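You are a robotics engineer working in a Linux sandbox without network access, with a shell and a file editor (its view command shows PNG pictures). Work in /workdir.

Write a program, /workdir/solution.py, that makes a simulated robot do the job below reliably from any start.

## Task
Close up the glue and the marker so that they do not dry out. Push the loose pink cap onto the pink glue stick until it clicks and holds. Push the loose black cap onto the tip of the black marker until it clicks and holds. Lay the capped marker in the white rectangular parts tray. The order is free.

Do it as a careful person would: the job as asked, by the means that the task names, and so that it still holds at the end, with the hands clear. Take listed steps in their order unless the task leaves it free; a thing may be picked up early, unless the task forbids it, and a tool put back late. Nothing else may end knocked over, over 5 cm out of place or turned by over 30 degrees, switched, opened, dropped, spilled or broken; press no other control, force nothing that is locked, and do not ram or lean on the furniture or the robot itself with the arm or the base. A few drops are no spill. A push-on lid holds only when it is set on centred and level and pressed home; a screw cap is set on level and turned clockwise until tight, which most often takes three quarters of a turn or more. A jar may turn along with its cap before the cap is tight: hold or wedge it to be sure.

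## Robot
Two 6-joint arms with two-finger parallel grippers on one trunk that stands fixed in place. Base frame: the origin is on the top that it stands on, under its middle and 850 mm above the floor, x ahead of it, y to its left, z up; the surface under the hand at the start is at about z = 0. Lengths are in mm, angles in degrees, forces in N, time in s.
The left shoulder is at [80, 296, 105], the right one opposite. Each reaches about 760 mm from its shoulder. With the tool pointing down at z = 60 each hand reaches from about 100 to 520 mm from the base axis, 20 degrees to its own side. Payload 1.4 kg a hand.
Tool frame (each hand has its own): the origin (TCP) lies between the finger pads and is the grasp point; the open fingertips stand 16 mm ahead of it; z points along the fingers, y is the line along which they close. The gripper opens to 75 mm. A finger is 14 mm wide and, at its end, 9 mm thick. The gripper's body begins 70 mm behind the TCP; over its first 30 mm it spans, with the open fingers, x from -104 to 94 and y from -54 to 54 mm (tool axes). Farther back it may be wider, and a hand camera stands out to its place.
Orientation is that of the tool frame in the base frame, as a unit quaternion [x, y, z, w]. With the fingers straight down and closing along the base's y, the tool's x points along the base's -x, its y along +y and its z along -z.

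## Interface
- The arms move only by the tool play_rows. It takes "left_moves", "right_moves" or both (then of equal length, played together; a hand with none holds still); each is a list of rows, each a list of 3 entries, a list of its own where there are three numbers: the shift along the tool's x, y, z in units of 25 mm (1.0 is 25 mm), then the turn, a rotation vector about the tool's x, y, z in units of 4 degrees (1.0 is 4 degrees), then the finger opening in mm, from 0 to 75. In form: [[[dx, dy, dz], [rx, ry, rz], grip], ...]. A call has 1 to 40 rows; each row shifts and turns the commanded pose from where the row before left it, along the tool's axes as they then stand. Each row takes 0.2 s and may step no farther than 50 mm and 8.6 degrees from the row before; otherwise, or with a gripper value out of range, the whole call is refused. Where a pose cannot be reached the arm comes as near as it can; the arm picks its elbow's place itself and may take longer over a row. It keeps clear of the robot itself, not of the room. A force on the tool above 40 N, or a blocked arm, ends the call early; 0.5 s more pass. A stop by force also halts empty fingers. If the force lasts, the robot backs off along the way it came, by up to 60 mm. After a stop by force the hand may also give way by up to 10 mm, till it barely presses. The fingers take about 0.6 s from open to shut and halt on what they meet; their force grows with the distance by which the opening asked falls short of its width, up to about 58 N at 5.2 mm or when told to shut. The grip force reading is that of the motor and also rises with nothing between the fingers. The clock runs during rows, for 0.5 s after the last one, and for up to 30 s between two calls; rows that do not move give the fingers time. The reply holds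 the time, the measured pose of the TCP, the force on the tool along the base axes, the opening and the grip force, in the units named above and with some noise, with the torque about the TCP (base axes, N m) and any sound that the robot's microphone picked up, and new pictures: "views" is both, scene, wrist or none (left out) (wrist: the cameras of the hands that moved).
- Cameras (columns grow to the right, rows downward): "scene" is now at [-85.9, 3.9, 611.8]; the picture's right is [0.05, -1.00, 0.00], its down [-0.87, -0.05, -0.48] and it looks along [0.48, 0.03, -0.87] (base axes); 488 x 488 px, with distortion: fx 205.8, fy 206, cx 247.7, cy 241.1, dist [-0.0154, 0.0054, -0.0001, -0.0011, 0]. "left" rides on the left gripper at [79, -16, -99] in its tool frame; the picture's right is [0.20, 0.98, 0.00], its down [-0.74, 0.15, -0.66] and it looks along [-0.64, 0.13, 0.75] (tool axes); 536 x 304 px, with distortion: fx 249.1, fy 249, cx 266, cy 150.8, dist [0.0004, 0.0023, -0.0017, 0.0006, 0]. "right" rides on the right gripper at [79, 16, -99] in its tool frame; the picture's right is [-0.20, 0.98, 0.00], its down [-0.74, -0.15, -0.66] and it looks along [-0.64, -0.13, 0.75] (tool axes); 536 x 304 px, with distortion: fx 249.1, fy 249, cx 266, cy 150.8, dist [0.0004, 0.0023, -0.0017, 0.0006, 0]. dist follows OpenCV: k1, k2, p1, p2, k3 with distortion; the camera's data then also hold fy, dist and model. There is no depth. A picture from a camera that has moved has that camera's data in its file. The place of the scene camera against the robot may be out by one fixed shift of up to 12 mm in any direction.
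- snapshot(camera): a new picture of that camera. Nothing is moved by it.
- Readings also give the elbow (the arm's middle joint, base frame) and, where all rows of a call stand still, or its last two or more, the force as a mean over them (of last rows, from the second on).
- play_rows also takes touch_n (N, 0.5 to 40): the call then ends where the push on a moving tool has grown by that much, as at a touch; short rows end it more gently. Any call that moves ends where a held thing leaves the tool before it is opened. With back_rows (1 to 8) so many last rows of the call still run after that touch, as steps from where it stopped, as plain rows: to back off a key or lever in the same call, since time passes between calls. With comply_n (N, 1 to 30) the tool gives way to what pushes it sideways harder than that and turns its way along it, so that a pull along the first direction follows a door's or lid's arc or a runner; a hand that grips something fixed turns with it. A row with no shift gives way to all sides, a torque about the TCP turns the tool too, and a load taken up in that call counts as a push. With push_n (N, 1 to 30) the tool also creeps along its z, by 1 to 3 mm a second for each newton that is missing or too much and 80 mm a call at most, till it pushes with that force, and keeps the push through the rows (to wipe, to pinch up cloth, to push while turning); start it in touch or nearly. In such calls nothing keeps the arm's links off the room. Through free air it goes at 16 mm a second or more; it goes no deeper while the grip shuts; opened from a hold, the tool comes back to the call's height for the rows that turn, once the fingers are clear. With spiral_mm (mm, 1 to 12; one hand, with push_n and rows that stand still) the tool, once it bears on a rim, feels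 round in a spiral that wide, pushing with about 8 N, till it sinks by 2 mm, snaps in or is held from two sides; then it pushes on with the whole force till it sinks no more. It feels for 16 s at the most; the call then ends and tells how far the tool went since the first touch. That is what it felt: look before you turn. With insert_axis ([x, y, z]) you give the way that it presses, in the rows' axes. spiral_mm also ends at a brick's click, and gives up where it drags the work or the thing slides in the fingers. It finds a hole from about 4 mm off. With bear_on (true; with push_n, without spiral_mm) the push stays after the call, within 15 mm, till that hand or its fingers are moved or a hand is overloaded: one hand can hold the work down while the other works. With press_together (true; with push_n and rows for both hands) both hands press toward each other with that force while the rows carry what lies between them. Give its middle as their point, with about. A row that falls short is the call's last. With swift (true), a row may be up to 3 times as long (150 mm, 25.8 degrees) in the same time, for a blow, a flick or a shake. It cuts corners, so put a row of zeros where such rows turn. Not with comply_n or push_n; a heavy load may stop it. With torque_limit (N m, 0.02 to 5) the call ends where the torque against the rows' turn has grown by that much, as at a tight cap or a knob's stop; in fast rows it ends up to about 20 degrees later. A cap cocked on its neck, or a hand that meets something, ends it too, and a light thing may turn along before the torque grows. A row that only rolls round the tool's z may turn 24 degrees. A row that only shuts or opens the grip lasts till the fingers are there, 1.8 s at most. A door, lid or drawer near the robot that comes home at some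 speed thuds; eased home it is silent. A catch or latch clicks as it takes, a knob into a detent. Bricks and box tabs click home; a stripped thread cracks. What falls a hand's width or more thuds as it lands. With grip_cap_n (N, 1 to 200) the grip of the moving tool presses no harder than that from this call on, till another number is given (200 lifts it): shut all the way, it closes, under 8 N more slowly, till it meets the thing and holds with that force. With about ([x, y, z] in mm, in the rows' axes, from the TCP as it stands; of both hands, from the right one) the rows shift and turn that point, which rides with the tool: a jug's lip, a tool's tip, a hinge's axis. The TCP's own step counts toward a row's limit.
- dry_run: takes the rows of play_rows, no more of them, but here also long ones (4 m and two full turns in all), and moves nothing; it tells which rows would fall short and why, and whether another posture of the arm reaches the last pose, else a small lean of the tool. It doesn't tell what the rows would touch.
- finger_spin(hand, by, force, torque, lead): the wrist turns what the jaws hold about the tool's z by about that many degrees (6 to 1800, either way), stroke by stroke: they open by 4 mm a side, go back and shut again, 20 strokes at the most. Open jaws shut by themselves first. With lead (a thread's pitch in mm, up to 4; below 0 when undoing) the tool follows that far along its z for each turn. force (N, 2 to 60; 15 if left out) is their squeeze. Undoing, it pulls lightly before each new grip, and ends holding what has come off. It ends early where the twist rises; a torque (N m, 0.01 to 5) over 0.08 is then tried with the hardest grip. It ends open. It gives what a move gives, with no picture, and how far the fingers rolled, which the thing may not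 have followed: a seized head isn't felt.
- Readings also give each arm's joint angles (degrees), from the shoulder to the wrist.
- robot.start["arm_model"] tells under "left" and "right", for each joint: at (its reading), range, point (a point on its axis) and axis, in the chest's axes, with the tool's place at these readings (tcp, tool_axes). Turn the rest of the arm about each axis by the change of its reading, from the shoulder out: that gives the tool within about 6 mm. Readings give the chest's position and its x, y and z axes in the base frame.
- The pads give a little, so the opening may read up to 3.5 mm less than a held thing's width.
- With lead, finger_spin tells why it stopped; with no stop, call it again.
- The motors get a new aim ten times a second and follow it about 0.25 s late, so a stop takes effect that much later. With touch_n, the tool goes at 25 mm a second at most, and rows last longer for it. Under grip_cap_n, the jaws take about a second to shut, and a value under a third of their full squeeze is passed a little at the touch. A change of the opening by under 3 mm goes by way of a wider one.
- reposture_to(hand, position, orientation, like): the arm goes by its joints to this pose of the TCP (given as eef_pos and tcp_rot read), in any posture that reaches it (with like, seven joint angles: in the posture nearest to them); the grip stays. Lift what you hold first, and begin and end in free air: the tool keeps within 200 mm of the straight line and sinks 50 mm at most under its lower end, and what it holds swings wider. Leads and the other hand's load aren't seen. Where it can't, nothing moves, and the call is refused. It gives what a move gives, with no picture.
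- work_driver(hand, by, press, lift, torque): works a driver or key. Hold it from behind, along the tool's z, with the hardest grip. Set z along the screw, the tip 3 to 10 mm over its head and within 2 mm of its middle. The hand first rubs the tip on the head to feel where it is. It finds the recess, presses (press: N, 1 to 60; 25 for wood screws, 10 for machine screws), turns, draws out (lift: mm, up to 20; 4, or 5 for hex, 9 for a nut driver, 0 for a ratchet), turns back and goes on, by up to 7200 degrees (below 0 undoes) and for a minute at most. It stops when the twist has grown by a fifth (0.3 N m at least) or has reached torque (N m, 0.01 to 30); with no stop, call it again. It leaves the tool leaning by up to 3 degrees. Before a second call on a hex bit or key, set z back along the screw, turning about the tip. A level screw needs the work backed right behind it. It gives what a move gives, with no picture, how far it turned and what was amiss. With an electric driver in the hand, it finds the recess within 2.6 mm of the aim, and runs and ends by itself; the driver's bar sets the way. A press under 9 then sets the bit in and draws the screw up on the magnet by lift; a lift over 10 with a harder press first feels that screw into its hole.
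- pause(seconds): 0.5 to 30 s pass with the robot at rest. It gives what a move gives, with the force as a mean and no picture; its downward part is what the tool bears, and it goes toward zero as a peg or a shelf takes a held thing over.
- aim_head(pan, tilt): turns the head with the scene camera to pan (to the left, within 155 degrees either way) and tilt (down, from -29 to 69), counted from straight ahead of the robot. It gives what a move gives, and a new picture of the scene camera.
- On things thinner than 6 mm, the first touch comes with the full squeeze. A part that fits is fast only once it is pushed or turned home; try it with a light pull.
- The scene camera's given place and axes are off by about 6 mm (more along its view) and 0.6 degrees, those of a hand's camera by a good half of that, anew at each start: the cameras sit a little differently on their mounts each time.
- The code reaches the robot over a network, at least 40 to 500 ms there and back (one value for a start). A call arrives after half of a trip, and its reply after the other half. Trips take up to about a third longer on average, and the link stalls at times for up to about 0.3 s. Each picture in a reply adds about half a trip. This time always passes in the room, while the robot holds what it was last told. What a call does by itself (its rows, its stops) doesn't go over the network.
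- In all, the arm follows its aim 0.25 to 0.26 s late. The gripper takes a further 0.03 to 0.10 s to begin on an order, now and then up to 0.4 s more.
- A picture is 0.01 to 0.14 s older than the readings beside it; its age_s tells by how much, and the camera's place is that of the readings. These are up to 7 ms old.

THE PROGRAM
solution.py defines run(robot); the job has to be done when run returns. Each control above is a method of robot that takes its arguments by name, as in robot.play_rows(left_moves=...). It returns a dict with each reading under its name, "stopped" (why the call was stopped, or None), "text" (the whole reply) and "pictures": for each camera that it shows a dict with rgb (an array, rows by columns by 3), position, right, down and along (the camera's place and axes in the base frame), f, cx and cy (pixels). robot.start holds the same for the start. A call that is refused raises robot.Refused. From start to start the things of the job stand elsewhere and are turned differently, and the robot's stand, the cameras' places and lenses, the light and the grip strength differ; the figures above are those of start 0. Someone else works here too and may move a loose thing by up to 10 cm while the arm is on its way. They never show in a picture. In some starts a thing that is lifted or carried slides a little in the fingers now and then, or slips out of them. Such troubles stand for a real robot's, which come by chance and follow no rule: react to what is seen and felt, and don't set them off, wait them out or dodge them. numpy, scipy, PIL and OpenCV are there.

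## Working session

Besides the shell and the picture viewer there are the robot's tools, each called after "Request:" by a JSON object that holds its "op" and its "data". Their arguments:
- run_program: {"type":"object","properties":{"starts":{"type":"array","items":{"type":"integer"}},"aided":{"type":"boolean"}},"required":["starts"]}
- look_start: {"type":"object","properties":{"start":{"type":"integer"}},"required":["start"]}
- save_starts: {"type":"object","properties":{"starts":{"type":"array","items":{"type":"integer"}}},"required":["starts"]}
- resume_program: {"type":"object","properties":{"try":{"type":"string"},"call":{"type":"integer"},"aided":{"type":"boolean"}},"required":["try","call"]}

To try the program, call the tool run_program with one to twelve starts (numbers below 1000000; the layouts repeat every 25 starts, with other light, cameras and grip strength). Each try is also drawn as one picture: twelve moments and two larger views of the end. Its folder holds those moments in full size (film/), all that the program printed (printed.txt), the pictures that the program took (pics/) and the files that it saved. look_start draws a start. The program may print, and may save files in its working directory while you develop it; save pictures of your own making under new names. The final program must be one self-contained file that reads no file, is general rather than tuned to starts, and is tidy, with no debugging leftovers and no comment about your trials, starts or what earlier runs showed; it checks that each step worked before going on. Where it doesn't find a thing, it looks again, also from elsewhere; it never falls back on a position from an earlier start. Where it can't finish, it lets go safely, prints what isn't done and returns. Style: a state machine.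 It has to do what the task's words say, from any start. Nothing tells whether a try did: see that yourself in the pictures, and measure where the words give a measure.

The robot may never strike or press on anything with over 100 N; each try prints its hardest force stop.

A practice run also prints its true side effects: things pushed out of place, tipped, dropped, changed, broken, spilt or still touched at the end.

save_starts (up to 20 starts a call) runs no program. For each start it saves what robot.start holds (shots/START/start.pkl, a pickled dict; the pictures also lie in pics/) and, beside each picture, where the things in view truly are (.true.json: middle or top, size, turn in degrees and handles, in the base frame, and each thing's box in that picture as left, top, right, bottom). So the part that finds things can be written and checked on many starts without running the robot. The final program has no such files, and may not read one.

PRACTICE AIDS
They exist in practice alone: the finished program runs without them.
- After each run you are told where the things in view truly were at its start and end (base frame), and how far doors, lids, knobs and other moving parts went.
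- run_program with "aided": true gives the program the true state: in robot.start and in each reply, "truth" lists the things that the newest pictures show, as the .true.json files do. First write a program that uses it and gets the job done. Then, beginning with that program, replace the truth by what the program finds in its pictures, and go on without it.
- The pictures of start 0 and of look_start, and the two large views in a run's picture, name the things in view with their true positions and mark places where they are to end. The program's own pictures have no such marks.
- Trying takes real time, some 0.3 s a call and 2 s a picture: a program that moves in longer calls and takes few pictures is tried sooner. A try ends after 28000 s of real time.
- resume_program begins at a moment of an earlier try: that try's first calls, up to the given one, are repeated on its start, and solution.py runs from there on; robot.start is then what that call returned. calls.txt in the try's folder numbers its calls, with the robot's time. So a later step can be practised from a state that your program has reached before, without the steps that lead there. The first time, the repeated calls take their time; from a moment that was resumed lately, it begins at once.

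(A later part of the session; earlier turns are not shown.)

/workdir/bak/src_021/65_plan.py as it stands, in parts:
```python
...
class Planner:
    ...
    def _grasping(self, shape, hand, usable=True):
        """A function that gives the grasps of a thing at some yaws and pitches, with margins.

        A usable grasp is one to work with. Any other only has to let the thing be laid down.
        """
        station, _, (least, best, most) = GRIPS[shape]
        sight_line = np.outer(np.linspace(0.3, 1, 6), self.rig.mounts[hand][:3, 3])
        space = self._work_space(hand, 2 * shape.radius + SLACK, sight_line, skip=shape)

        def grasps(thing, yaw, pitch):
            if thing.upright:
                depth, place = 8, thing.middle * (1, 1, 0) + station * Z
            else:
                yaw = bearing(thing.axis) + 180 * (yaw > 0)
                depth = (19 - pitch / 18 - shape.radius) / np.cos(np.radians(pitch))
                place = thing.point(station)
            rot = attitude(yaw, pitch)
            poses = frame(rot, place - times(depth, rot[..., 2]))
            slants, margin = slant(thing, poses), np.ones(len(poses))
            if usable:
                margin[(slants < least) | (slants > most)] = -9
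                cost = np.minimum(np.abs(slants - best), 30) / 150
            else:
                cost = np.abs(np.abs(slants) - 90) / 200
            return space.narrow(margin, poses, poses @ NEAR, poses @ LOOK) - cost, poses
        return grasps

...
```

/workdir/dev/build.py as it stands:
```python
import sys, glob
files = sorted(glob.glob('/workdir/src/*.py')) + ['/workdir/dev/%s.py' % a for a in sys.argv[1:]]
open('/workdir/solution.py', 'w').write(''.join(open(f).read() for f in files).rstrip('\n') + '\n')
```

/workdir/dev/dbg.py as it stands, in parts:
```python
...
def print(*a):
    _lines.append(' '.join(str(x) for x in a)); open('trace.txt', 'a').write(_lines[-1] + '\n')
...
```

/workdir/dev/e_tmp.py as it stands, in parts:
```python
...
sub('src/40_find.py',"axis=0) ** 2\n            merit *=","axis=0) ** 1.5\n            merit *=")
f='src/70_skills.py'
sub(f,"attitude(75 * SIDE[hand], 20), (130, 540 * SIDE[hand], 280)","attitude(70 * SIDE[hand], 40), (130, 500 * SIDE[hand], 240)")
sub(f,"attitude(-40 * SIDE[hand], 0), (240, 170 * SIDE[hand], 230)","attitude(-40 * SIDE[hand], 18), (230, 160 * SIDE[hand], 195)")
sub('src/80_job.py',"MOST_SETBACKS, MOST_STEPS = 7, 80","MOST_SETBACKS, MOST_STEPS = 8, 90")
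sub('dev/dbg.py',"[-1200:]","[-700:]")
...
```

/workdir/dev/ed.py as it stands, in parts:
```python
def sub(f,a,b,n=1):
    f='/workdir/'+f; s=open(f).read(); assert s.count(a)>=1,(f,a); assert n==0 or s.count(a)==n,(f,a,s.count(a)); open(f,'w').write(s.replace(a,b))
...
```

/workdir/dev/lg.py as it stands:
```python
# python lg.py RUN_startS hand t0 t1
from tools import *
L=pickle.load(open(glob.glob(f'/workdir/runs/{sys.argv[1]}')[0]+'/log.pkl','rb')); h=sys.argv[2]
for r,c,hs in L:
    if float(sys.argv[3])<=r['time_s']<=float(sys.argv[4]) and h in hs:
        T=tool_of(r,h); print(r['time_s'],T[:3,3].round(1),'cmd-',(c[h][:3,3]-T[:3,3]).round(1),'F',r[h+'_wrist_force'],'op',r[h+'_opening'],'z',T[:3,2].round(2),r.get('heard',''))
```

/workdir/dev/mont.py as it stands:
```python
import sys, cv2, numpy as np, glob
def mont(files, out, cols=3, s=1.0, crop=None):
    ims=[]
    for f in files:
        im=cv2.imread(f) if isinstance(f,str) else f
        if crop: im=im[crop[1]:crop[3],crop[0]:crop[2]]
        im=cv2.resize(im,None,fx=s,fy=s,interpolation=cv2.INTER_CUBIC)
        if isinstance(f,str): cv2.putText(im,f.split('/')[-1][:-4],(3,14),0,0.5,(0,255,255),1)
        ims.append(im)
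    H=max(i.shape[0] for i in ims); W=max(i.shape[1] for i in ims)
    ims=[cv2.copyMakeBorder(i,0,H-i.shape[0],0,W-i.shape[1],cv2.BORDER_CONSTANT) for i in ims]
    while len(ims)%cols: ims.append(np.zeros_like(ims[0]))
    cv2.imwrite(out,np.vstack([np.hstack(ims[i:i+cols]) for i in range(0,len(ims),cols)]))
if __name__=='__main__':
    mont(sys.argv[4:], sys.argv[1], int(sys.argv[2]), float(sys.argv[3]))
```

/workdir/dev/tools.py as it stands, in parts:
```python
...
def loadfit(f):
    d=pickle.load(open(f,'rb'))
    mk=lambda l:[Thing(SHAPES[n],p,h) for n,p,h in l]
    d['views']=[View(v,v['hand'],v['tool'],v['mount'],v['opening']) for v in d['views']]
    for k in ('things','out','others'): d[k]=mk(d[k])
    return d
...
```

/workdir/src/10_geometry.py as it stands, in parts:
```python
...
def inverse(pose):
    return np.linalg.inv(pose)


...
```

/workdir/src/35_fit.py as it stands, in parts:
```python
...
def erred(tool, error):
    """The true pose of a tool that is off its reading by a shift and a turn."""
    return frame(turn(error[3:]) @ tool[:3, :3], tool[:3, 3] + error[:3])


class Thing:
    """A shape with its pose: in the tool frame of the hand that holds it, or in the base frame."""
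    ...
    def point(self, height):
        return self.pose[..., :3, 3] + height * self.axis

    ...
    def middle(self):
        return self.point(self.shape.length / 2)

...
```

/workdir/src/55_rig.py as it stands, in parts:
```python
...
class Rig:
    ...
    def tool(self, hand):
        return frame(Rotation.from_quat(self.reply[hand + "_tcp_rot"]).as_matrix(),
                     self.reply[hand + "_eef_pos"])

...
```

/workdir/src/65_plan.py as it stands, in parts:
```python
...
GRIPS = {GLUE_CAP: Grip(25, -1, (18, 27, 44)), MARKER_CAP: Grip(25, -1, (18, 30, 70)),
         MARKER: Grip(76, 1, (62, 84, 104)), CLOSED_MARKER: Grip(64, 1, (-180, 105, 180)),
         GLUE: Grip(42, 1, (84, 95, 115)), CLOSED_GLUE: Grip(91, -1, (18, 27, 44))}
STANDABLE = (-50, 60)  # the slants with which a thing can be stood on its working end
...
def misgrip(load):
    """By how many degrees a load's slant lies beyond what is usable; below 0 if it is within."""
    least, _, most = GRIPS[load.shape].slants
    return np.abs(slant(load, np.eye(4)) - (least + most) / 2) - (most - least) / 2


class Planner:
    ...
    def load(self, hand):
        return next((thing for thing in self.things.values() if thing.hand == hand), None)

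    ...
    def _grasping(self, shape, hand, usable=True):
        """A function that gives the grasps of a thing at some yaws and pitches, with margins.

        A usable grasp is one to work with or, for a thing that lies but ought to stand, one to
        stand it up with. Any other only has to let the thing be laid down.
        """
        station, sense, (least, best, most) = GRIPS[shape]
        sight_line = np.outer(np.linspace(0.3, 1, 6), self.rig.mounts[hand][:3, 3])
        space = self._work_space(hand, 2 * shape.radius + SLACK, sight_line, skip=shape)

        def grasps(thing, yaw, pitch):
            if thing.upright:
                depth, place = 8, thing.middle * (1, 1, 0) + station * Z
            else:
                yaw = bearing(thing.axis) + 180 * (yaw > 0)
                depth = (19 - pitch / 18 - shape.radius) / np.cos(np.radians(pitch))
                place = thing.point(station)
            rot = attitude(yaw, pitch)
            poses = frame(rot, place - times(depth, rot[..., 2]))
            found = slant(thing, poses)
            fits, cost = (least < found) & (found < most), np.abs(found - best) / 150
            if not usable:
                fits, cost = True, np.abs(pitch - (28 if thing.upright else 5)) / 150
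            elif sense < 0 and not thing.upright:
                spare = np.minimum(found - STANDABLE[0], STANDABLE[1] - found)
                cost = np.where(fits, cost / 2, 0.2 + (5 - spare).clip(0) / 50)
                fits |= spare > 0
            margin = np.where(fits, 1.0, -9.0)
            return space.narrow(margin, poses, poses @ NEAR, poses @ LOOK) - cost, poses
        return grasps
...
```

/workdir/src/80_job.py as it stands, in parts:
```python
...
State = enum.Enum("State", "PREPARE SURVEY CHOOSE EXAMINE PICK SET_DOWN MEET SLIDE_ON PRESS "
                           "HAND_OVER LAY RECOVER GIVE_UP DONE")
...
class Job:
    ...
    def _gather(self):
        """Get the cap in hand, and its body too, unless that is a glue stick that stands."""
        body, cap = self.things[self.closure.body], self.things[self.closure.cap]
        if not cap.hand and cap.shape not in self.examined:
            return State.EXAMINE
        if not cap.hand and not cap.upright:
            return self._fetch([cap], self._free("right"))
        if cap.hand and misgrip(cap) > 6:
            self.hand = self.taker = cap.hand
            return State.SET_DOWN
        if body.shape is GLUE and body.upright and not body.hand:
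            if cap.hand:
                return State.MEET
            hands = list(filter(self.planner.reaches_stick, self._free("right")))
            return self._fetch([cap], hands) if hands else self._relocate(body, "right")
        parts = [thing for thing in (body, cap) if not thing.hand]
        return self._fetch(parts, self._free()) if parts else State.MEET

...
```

View /tmp/a.png

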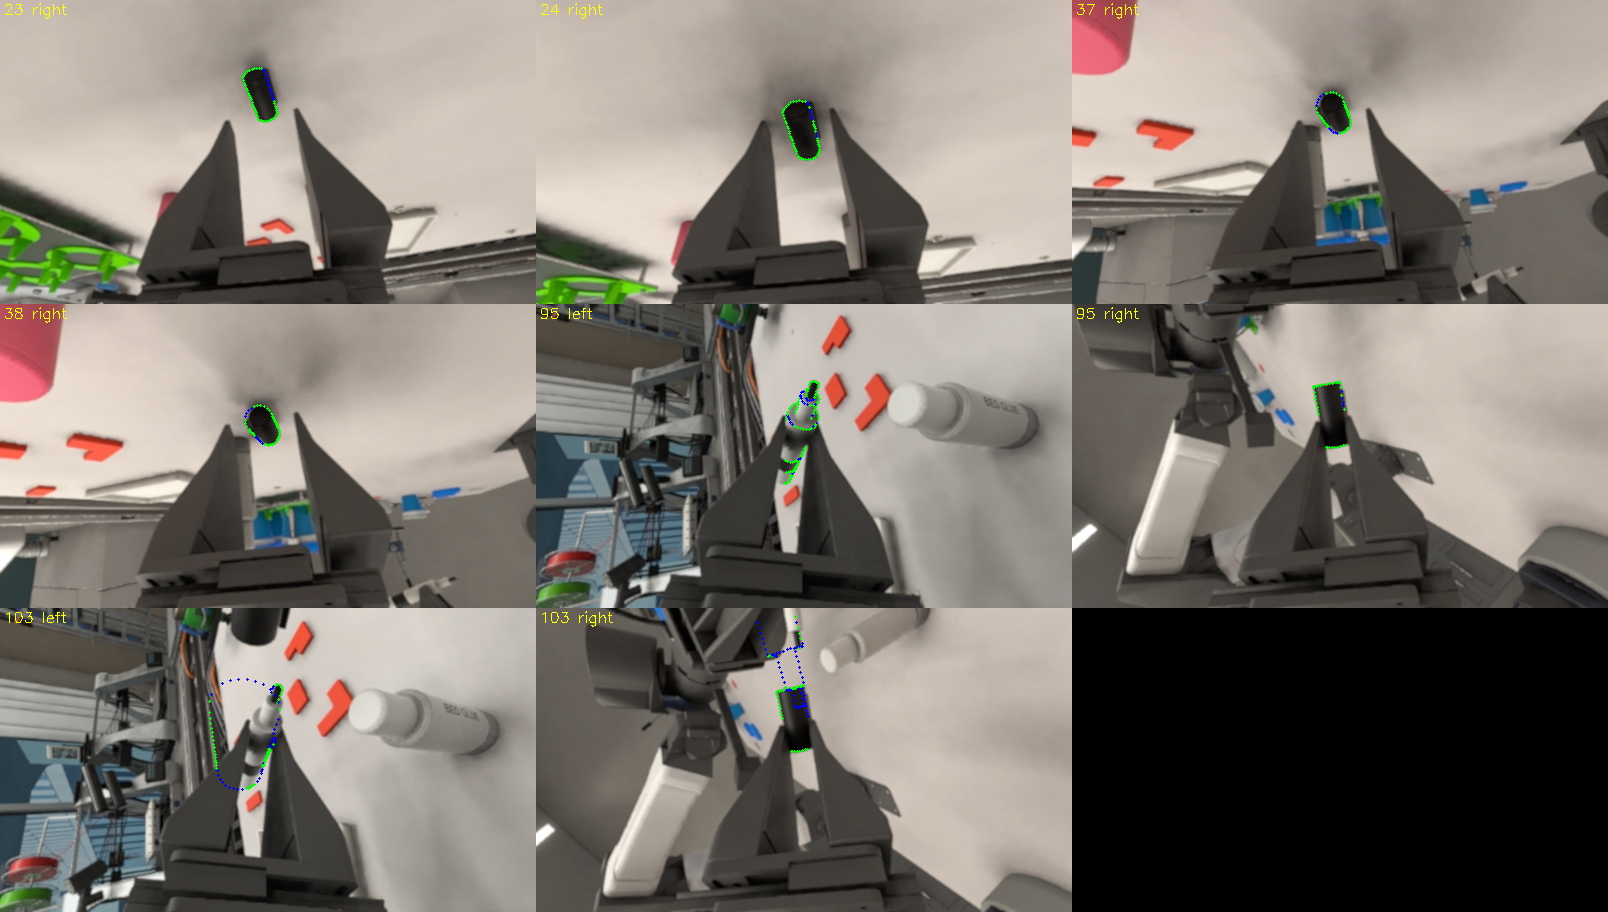

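```bash
cd /workdir/dev; python lg.py 027_start34 right 146 160 | cut -c1-170; echo; python lg.py 027_start34 right 205 222 | cut -c1-170; python - <<'E'
import sys; sys.path.insert(0,'/workdir/dev')
from tools import *
for n in (22,23,24,35,36,37,38):
    d=loadfit(f'/workdir/runs/027_start34/fit{n:03d}.pkl'); t=d['out'][0]; v=d['views'][0]
    T=erred(v.tool,d['out_errors']['right']); h=Thing(t.shape,inverse(T)@t.pose)
    print(n,t.middle.round(1),t.axis,'err',d['out_errors']['right'],'tool',v.tool[:3,3].round(),v.tool[:3,2],'station in tool',h.point(25).round(1))
E
```

```text
153.6 [118.8  64.9 123.6] cmd- [-1.6  1.   1.2] F [-0.6, -4.6, 0.7] op 37.0 z [ 0.18 -0.03 -0.98] 
155.7 [168.7  54.5  57.2] cmd- [0.9 1.2 1.1] F [-0.6, -0.1, 1.4] op 37.0 z [ 0.12 -0.03 -0.99] 
156.7 [175.9  54.6  59. ] cmd- [-0.1  1.3  1.9] F [-1.3, -2.1, -1.6] op 37.0 z [ 0.12 -0.03 -0.99] 
158.7 [175.8  51.7  22.7] cmd- [-0.3  1.4 -0.2] F [0.2, 0.3, 0.6] op 37.0 z [ 0.13 -0.02 -0.99] 
159.7 [177.2  52.2  20.4] cmd- [-0.6  1.1 -0.1] F [0.0, -1.4, 0.1] op 37.0 z [ 0.14 -0.02 -0.99] 

207.8 [238.6 -67.5  83.1] cmd- [-1.8  1.6 -1.5] F [2.3, 0.8, 1.0] op 36.7 z [ 0.22  0.6  -0.77] 
209.7 [253.3 -13.5  58.4] cmd- [-0.2  0.2 -1.6] F [-2.0, -2.6, -1.0] op 36.7 z [ 0.18  0.52 -0.84] 
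210.6 [256.  -11.4  65.4] cmd- [ 0.2 -0.2 -2.2] F [-2.6, -3.6, -1.3] op 36.7 z [ 0.19  0.51 -0.84] 
212.8 [262.7   2.   31.1] cmd- [ 1.1  2.2 -0.9] F [1.9, 0.8, 1.4] op 36.7 z [ 0.19  0.49 -0.85] 
213.7 [267.2  10.6  34.3] cmd- [-0.6  1.  -0.9] F [-2.9, -4.8, 0.0] op 36.7 z [ 0.19  0.49 -0.85] 
214.7 [266.2  10.5  35.1] cmd- [-1.4 -0.3 -0.3] F [2.2, 1.6, 0.5] op 36.7 z [ 0.19  0.49 -0.85] 
216.1 [263.9   7.5  31.9] cmd- [-0.3  1.  -1.8] F [0.8, -0.4, 3.0] op 36.7 z [ 0.19  0.48 -0.86] 
217.0 [264.7   8.7  29.4] cmd- [ 0.2  1.5 -1.5] F [-0.4, -1.5, 0.7] op 36.7 z [ 0.19  0.48 -0.86] 
218.0 [265.9   9.8  29.1] cmd- [-0.4  1.3 -0.7] F [2.4, 2.9, 0.2] op 36.7 z [ 0.2   0.49 -0.85] 
219.4 [266.5  10.8  27.5] cmd- [-1.   0.3 -1.1] F [-0.8, 0.0, 1.5] op 36.7 z [ 0.2   0.49 -0.85] 
220.4 [266.    9.8  26.4] cmd- [-0.5  1.3 -2. ] F [0.7, -0.4, 1.3] op 36.7 z [ 0.2   0.49 -0.85] 
221.5 [265.9   9.6  26.1] cmd- [-0.4  1.5 -1.7] F [-0.7, -0.7, 2.6] op 0.1 z [ 0.2   0.48 -0.85] 
22 [181.3  55.6   7.6] [-0.99  0.17  0.  ] err [-8.56  3.49 -3.11 -0.21 -2.64  0.23] tool [119.  65. 124.] [ 0.18 -0.03 -0.98] station in tool [-37.6  -2.6 124.5]
23 [182.3  54.6   7.6] [-0.99  0.13  0.  ] err [-3.92  3.96  1.87 -0.05 -1.49 -0.14] tool [176.  55.  59.] [ 0.12 -0.03 -0.99] station in tool [ 4.7 -2.5 53.1]
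24 [183.1  54.1   7.6] [-0.99  0.11  0.  ] err [-3.04  2.12  2.41  0.03 -0.01 -0.03] tool [177.  52.  20.] [ 0.14 -0.02 -0.99] station in tool [ 0.7  0.8 15.2]
35 [273.9  37.3   7.6] [-0.34 -0.94  0.  ] err [  4.76  14.24 -17.64   7.    -2.64   0.03] tool [239. -68.  83.] [ 0.22  0.6  -0.77] station in tool [-16.9   2.4 104. ]
36 [273.2  34.5   7.6] [-0.36 -0.93  0.01] err [  2.54  11.28 -14.59   8.07  -2.95   0.14] tool [256. -11.  65.] [ 0.19  0.51 -0.84] station in tool [ 6.4 -1.8 52.2]
37 [272.8  32.3   7.6] [-0.37 -0.93  0.01] err [ 1.91  8.64 -9.17  8.02 -3.13  0.05] tool [266.  10.  35.] [ 0.19  0.49 -0.85] station in tool [ 6.9  0.4 18.1]
38 [272.6  30.8   7.7] [-0.36 -0.93  0.01] err [ 0.8   6.16 -7.55  7.39 -2.82  0.  ] tool [266.  10.  29.] [ 0.2   0.49 -0.85] station in tool [ 2.3 -0.1 16. ]
```

```bash
cd /workdir/dev; python lg.py 027_start34 right 159 170 | cut -c1-170; grep -n "not in the right hand" -B8 ../runs/027_start34/trace.txt | sed -n 10,22p | cut -c1-150; python - <<'E'
import sys; sys.path.insert(0,'/workdir/dev')
from tools import *
# all picks of lying things: last station depth, lower steps, opening after
import re
for run in sorted(glob.glob('/workdir/runs/02[4-7]_*')):
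    L=pickle.load(open(run+'/log.pkl','rb')); prev={}; o=[]
    for i,(r,c,hs) in enumerate(L):
        for h in hs:
            op=r[h+'_opening']
            if h in prev and 34<prev[h]<40 and op<24:
                z=[L[j][0][h+'_eef_pos'][2] for j in range(i-3,i+1)]; F=[L[j][0][h+'_wrist_force'][2] for j in range(i-2,i+1)]
                o.append('%s z%.0f F%.0f op%.1f'%(h[0],z[-1],max(F),op))
            prev[h]=op
    print(run[-12:],' | '.join(o)[:230])
E
```

```text
159.7 [177.2  52.2  20.4] cmd- [-0.6  1.1 -0.1] F [0.0, -1.4, 0.1] op 37.0 z [ 0.14 -0.02 -0.99] 
161.1 [176.9  52.9  19.6] cmd- [-0.3  0.4 -1.3] F [1.9, 3.3, 4.8] op 37.0 z [ 0.14 -0.02 -0.99] 
162.1 [176.4  52.9  19.2] cmd- [ 0.2  0.4 -2.9] F [2.4, 3.2, 8.0] op 37.0 z [ 0.14 -0.02 -0.99] 
163.0 [176.3  53.1  19.7] cmd- [ 0.3  0.2 -1.4] F [1.1, 0.5, 3.5] op 37.0 z [ 0.14 -0.02 -0.99] 
164.2 [175.1  47.4  19.5] cmd- [ 1.5  5.9 -1.2] F [1.3, 0.9, 4.0] op 15.0 z [ 0.14 -0.04 -0.99] 
166.5 [115.8  65.1 123.6] cmd- [1.4 0.8 1.2] F [1.5, 3.3, 0.3] op 5.6 z [ 0.17 -0.03 -0.99] 
--
53-  anyhow 0.58 black cap r s-80
54-PICK
55-  fit 22 ['black cap'] 30 r0:0.97/58 r[-8.6  3.5 -3.1 -0.2 -2.6  0.2] 0.3s
56-  fit 23 ['black cap'] 7 r0:0.77/46 r[-3.9  4.   1.9 -0.1 -1.5 -0.1] 0.1s
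57-  fit 24 ['black cap'] 4 r0:0.87/52 r[-3.   2.1  2.4  0.  -0.  -0. ] 0.1s
58-  lower 0.8 4.8
59-  lower 0.4 8.0
60-  lower -0.5 3.5
61:PICK: the black cap is not in the right hand
--
79-  plan 0.44 black cap r s-49
80-PICK
/024_start10 l z19 F2 op14.4 | r z44 F1 op14.5
/024_start16 l z19 F2 op14.1 | r z33 F1 op14.5
/024_start17 l z16 F5 op14.5 | r z41 F1 op15.1 | l z17 F2 op14.4
/024_start18 l z18 F2 op14.4 | r z24 F1 op14.5
/024_start19 l z20 F1 op14.4 | r z29 F1 op15.0
/024_start20 l z20 F2 op14.5 | r z32 F2 op14.6
/024_start21 l z20 F2 op14.3 | r z32 F1 op15.2
s/024_start9 l z20 F3 op14.2 | r z31 F3 op14.5
/025_start22 l z28 F1 op13.9 | r z37 F-0 op14.4 | r z23 F0 op14.9 | r z32 F2 op14.7
/025_start23 l z22 F2 op14.2 | r z27 F2 op16.3 | r z23 F8 op14.6 | r z21 F9 op14.7 | r z26 F2 op14.8
/025_start24 l z19 F2 op14.5 | r z39 F1 op14.6
/025_start25 l z22 F2 op14.3 | r z32 F1 op14.4 | r z24 F2 op14.6 | r z25 F2 op15.2 | r z25 F1 op14.6 | r z24 F1 op15.1 | r z23 F2 op16.6 | r z32 F2 op16.3
/025_start26 l z17 F1 op14.4 | r z49 F1 op14.7 | r z26 F1 op14.6 | r z29 F1 op14.8 | r z30 F2 op14.5 | r z24 F2 op14.5 | r z26 F1 op14.9 | r z24 F2 op14.6 | r z30 F1 op14.6 | r z24 F-0 op15.0 | r z28 F2 op14.7 | r z34 F1 op16.6
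/026_start27 l z19 F1 op14.5 | r z46 F1 op14.7 | r z32 F14 op17.0 | r z28 F16 op14.5 | r z34 F1 op14.6 | r z22 F17 op16.5 | r z29 F24 op14.8 | r z26 F12 op14.6
/026_start28 l z20 F3 op13.9 | r z34 F0 op14.8
/026_start29 l z21 F2 op14.1 | l z20 F2 op14.4 | l z19 F1 op14.2 | r z43 F1 op14.6 | r z29 F2 op14.4
/026_start30 l z20 F1 op14.3 | r z31 F2 op14.6 | r z30 F2 op14.8
/026_start31 l z17 F2 op14.2 | r z56 F0 op15.0 | r z26 F10 op14.1 | r z38 F9 op16.6 | r z43 F1 op16.9
/026_start32 l z18 F1 op14.5 | r z31 F4 op15.5 | l z16 F1 op14.4 | l z24 F1 op14.7
/027_start27 l z22 F2 op14.5 | r z48 F2 op14.5 | r z30 F3 op15.0
/027_start33 l z18 F1 op14.4 | r z45 F2 op14.8 | r z32 F7 op14.3
/027_start34 l z20 F3 op14.4 | r z30 F2 op14.6 | r z20 F8 op15.0 | r z26 F3 op0.1 | l z19 F8 op17.0 | r z22 F5 op17.1 | l z20 F2 op14.3 | r z19 F5 op15.4
/027_start35 l z17 F1 op14.2 | l z17 F1 op14.2 | r z47 F1 op14.5 | r z24 F4 op16.3 | r z19 F2 op15.2
/027_start36 l z18 F1 op14.5 | r z38 F1 op14.6
/027_start38 l z19 F2 op13.8 | l z20 F2 op14.4 | l z20 F2 op14.5 | r z34 F3 op14.9
/027_start42 l z19 F1 op14.0 | r z41 F1 op14.4
/027_start45 l z23 F1 op14.3 | r z32 F2 op14.6
```

```bash
cd /workdir/dev; cat > /tmp/e.py <<'E'
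from ed import *
P,S,J,R='src/65_plan.py','src/70_skills.py','src/80_job.py','src/55_rig.py'
sub(P,'''            fits, cost = (least < found) & (found < most), np.abs(found - best) / 150
            if not usable:
                fits, cost = True, np.abs(pitch - (28 if thing.upright else 5)) / 150
            elif sense < 0 and not thing.upright:
                spare = np.minimum(found - STANDABLE[0], STANDABLE[1] - found)
                cost = np.where(fits, cost / 2, 0.2 + (5 - spare).clip(0) / 50)
                fits |= spare > 0
''','''            if not usable:
                fits, cost = True, np.abs(pitch - (28 if thing.upright else 5)) / 150
            elif most < STANDABLE[1] and not thing.upright:
                spare = np.minimum(found - STANDABLE[0], STANDABLE[1] - found)
                fits, cost = spare > 0, (5 - spare).clip(0) / 50
            else:
                fits, cost = (least < found) & (found < most), np.abs(found - best) / 150
''')
sub(P,'''        A usable grasp is one to work with or, for a thing that lies but ought to stand, one to
        stand it up with. Any other only has to let the thing be laid down.
''','''        A usable grasp is one to work with or, where a lying thing offers none, one to stand it
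        up with. Any other only has to let the thing be laid down.
''')
sub(P,"station, sense, (least, best, most) = GRIPS[shape]","station, _, (least, best, most) = GRIPS[shape]")
sub(J,'''        if cap.hand and misgrip(cap) > 6:
            self.hand = self.taker = cap.hand
            return State.SET_DOWN
''','''        for load in (cap, body):
            if load.hand and misgrip(load) > 6:
                self.hand = self.taker = load.hand
                return State.SET_DOWN
''')
E
PYTHONPATH=. python /tmp/e.py; sed -n '/def _gather/,/def _fetch/p' ../src/80_job.py; python mkdrop.py 34:b; python build.py dbg drop
```

```text
    def _gather(self):
        """Get the cap in hand, and its body too, unless that is a glue stick that stands."""
        body, cap = self.things[self.closure.body], self.things[self.closure.cap]
        if not cap.hand and cap.shape not in self.examined:
            return State.EXAMINE
        if not cap.hand and not cap.upright:
            return self._fetch([cap], self._free("right"))
        for load in (cap, body):
            if load.hand and misgrip(load) > 6:
                self.hand = self.taker = load.hand
                return State.SET_DOWN
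        if body.shape is GLUE and body.upright and not body.hand:
            if cap.hand:
                return State.MEET
            hands = list(filter(self.planner.reaches_stick, self._free("right")))
            return self._fetch([cap], hands) if hands else self._relocate(body, "right")
        parts = [thing for thing in (body, cap) if not thing.hand]
        return self._fetch(parts, self._free()) if parts else State.MEET

    def _fetch(self, things, hands):
```

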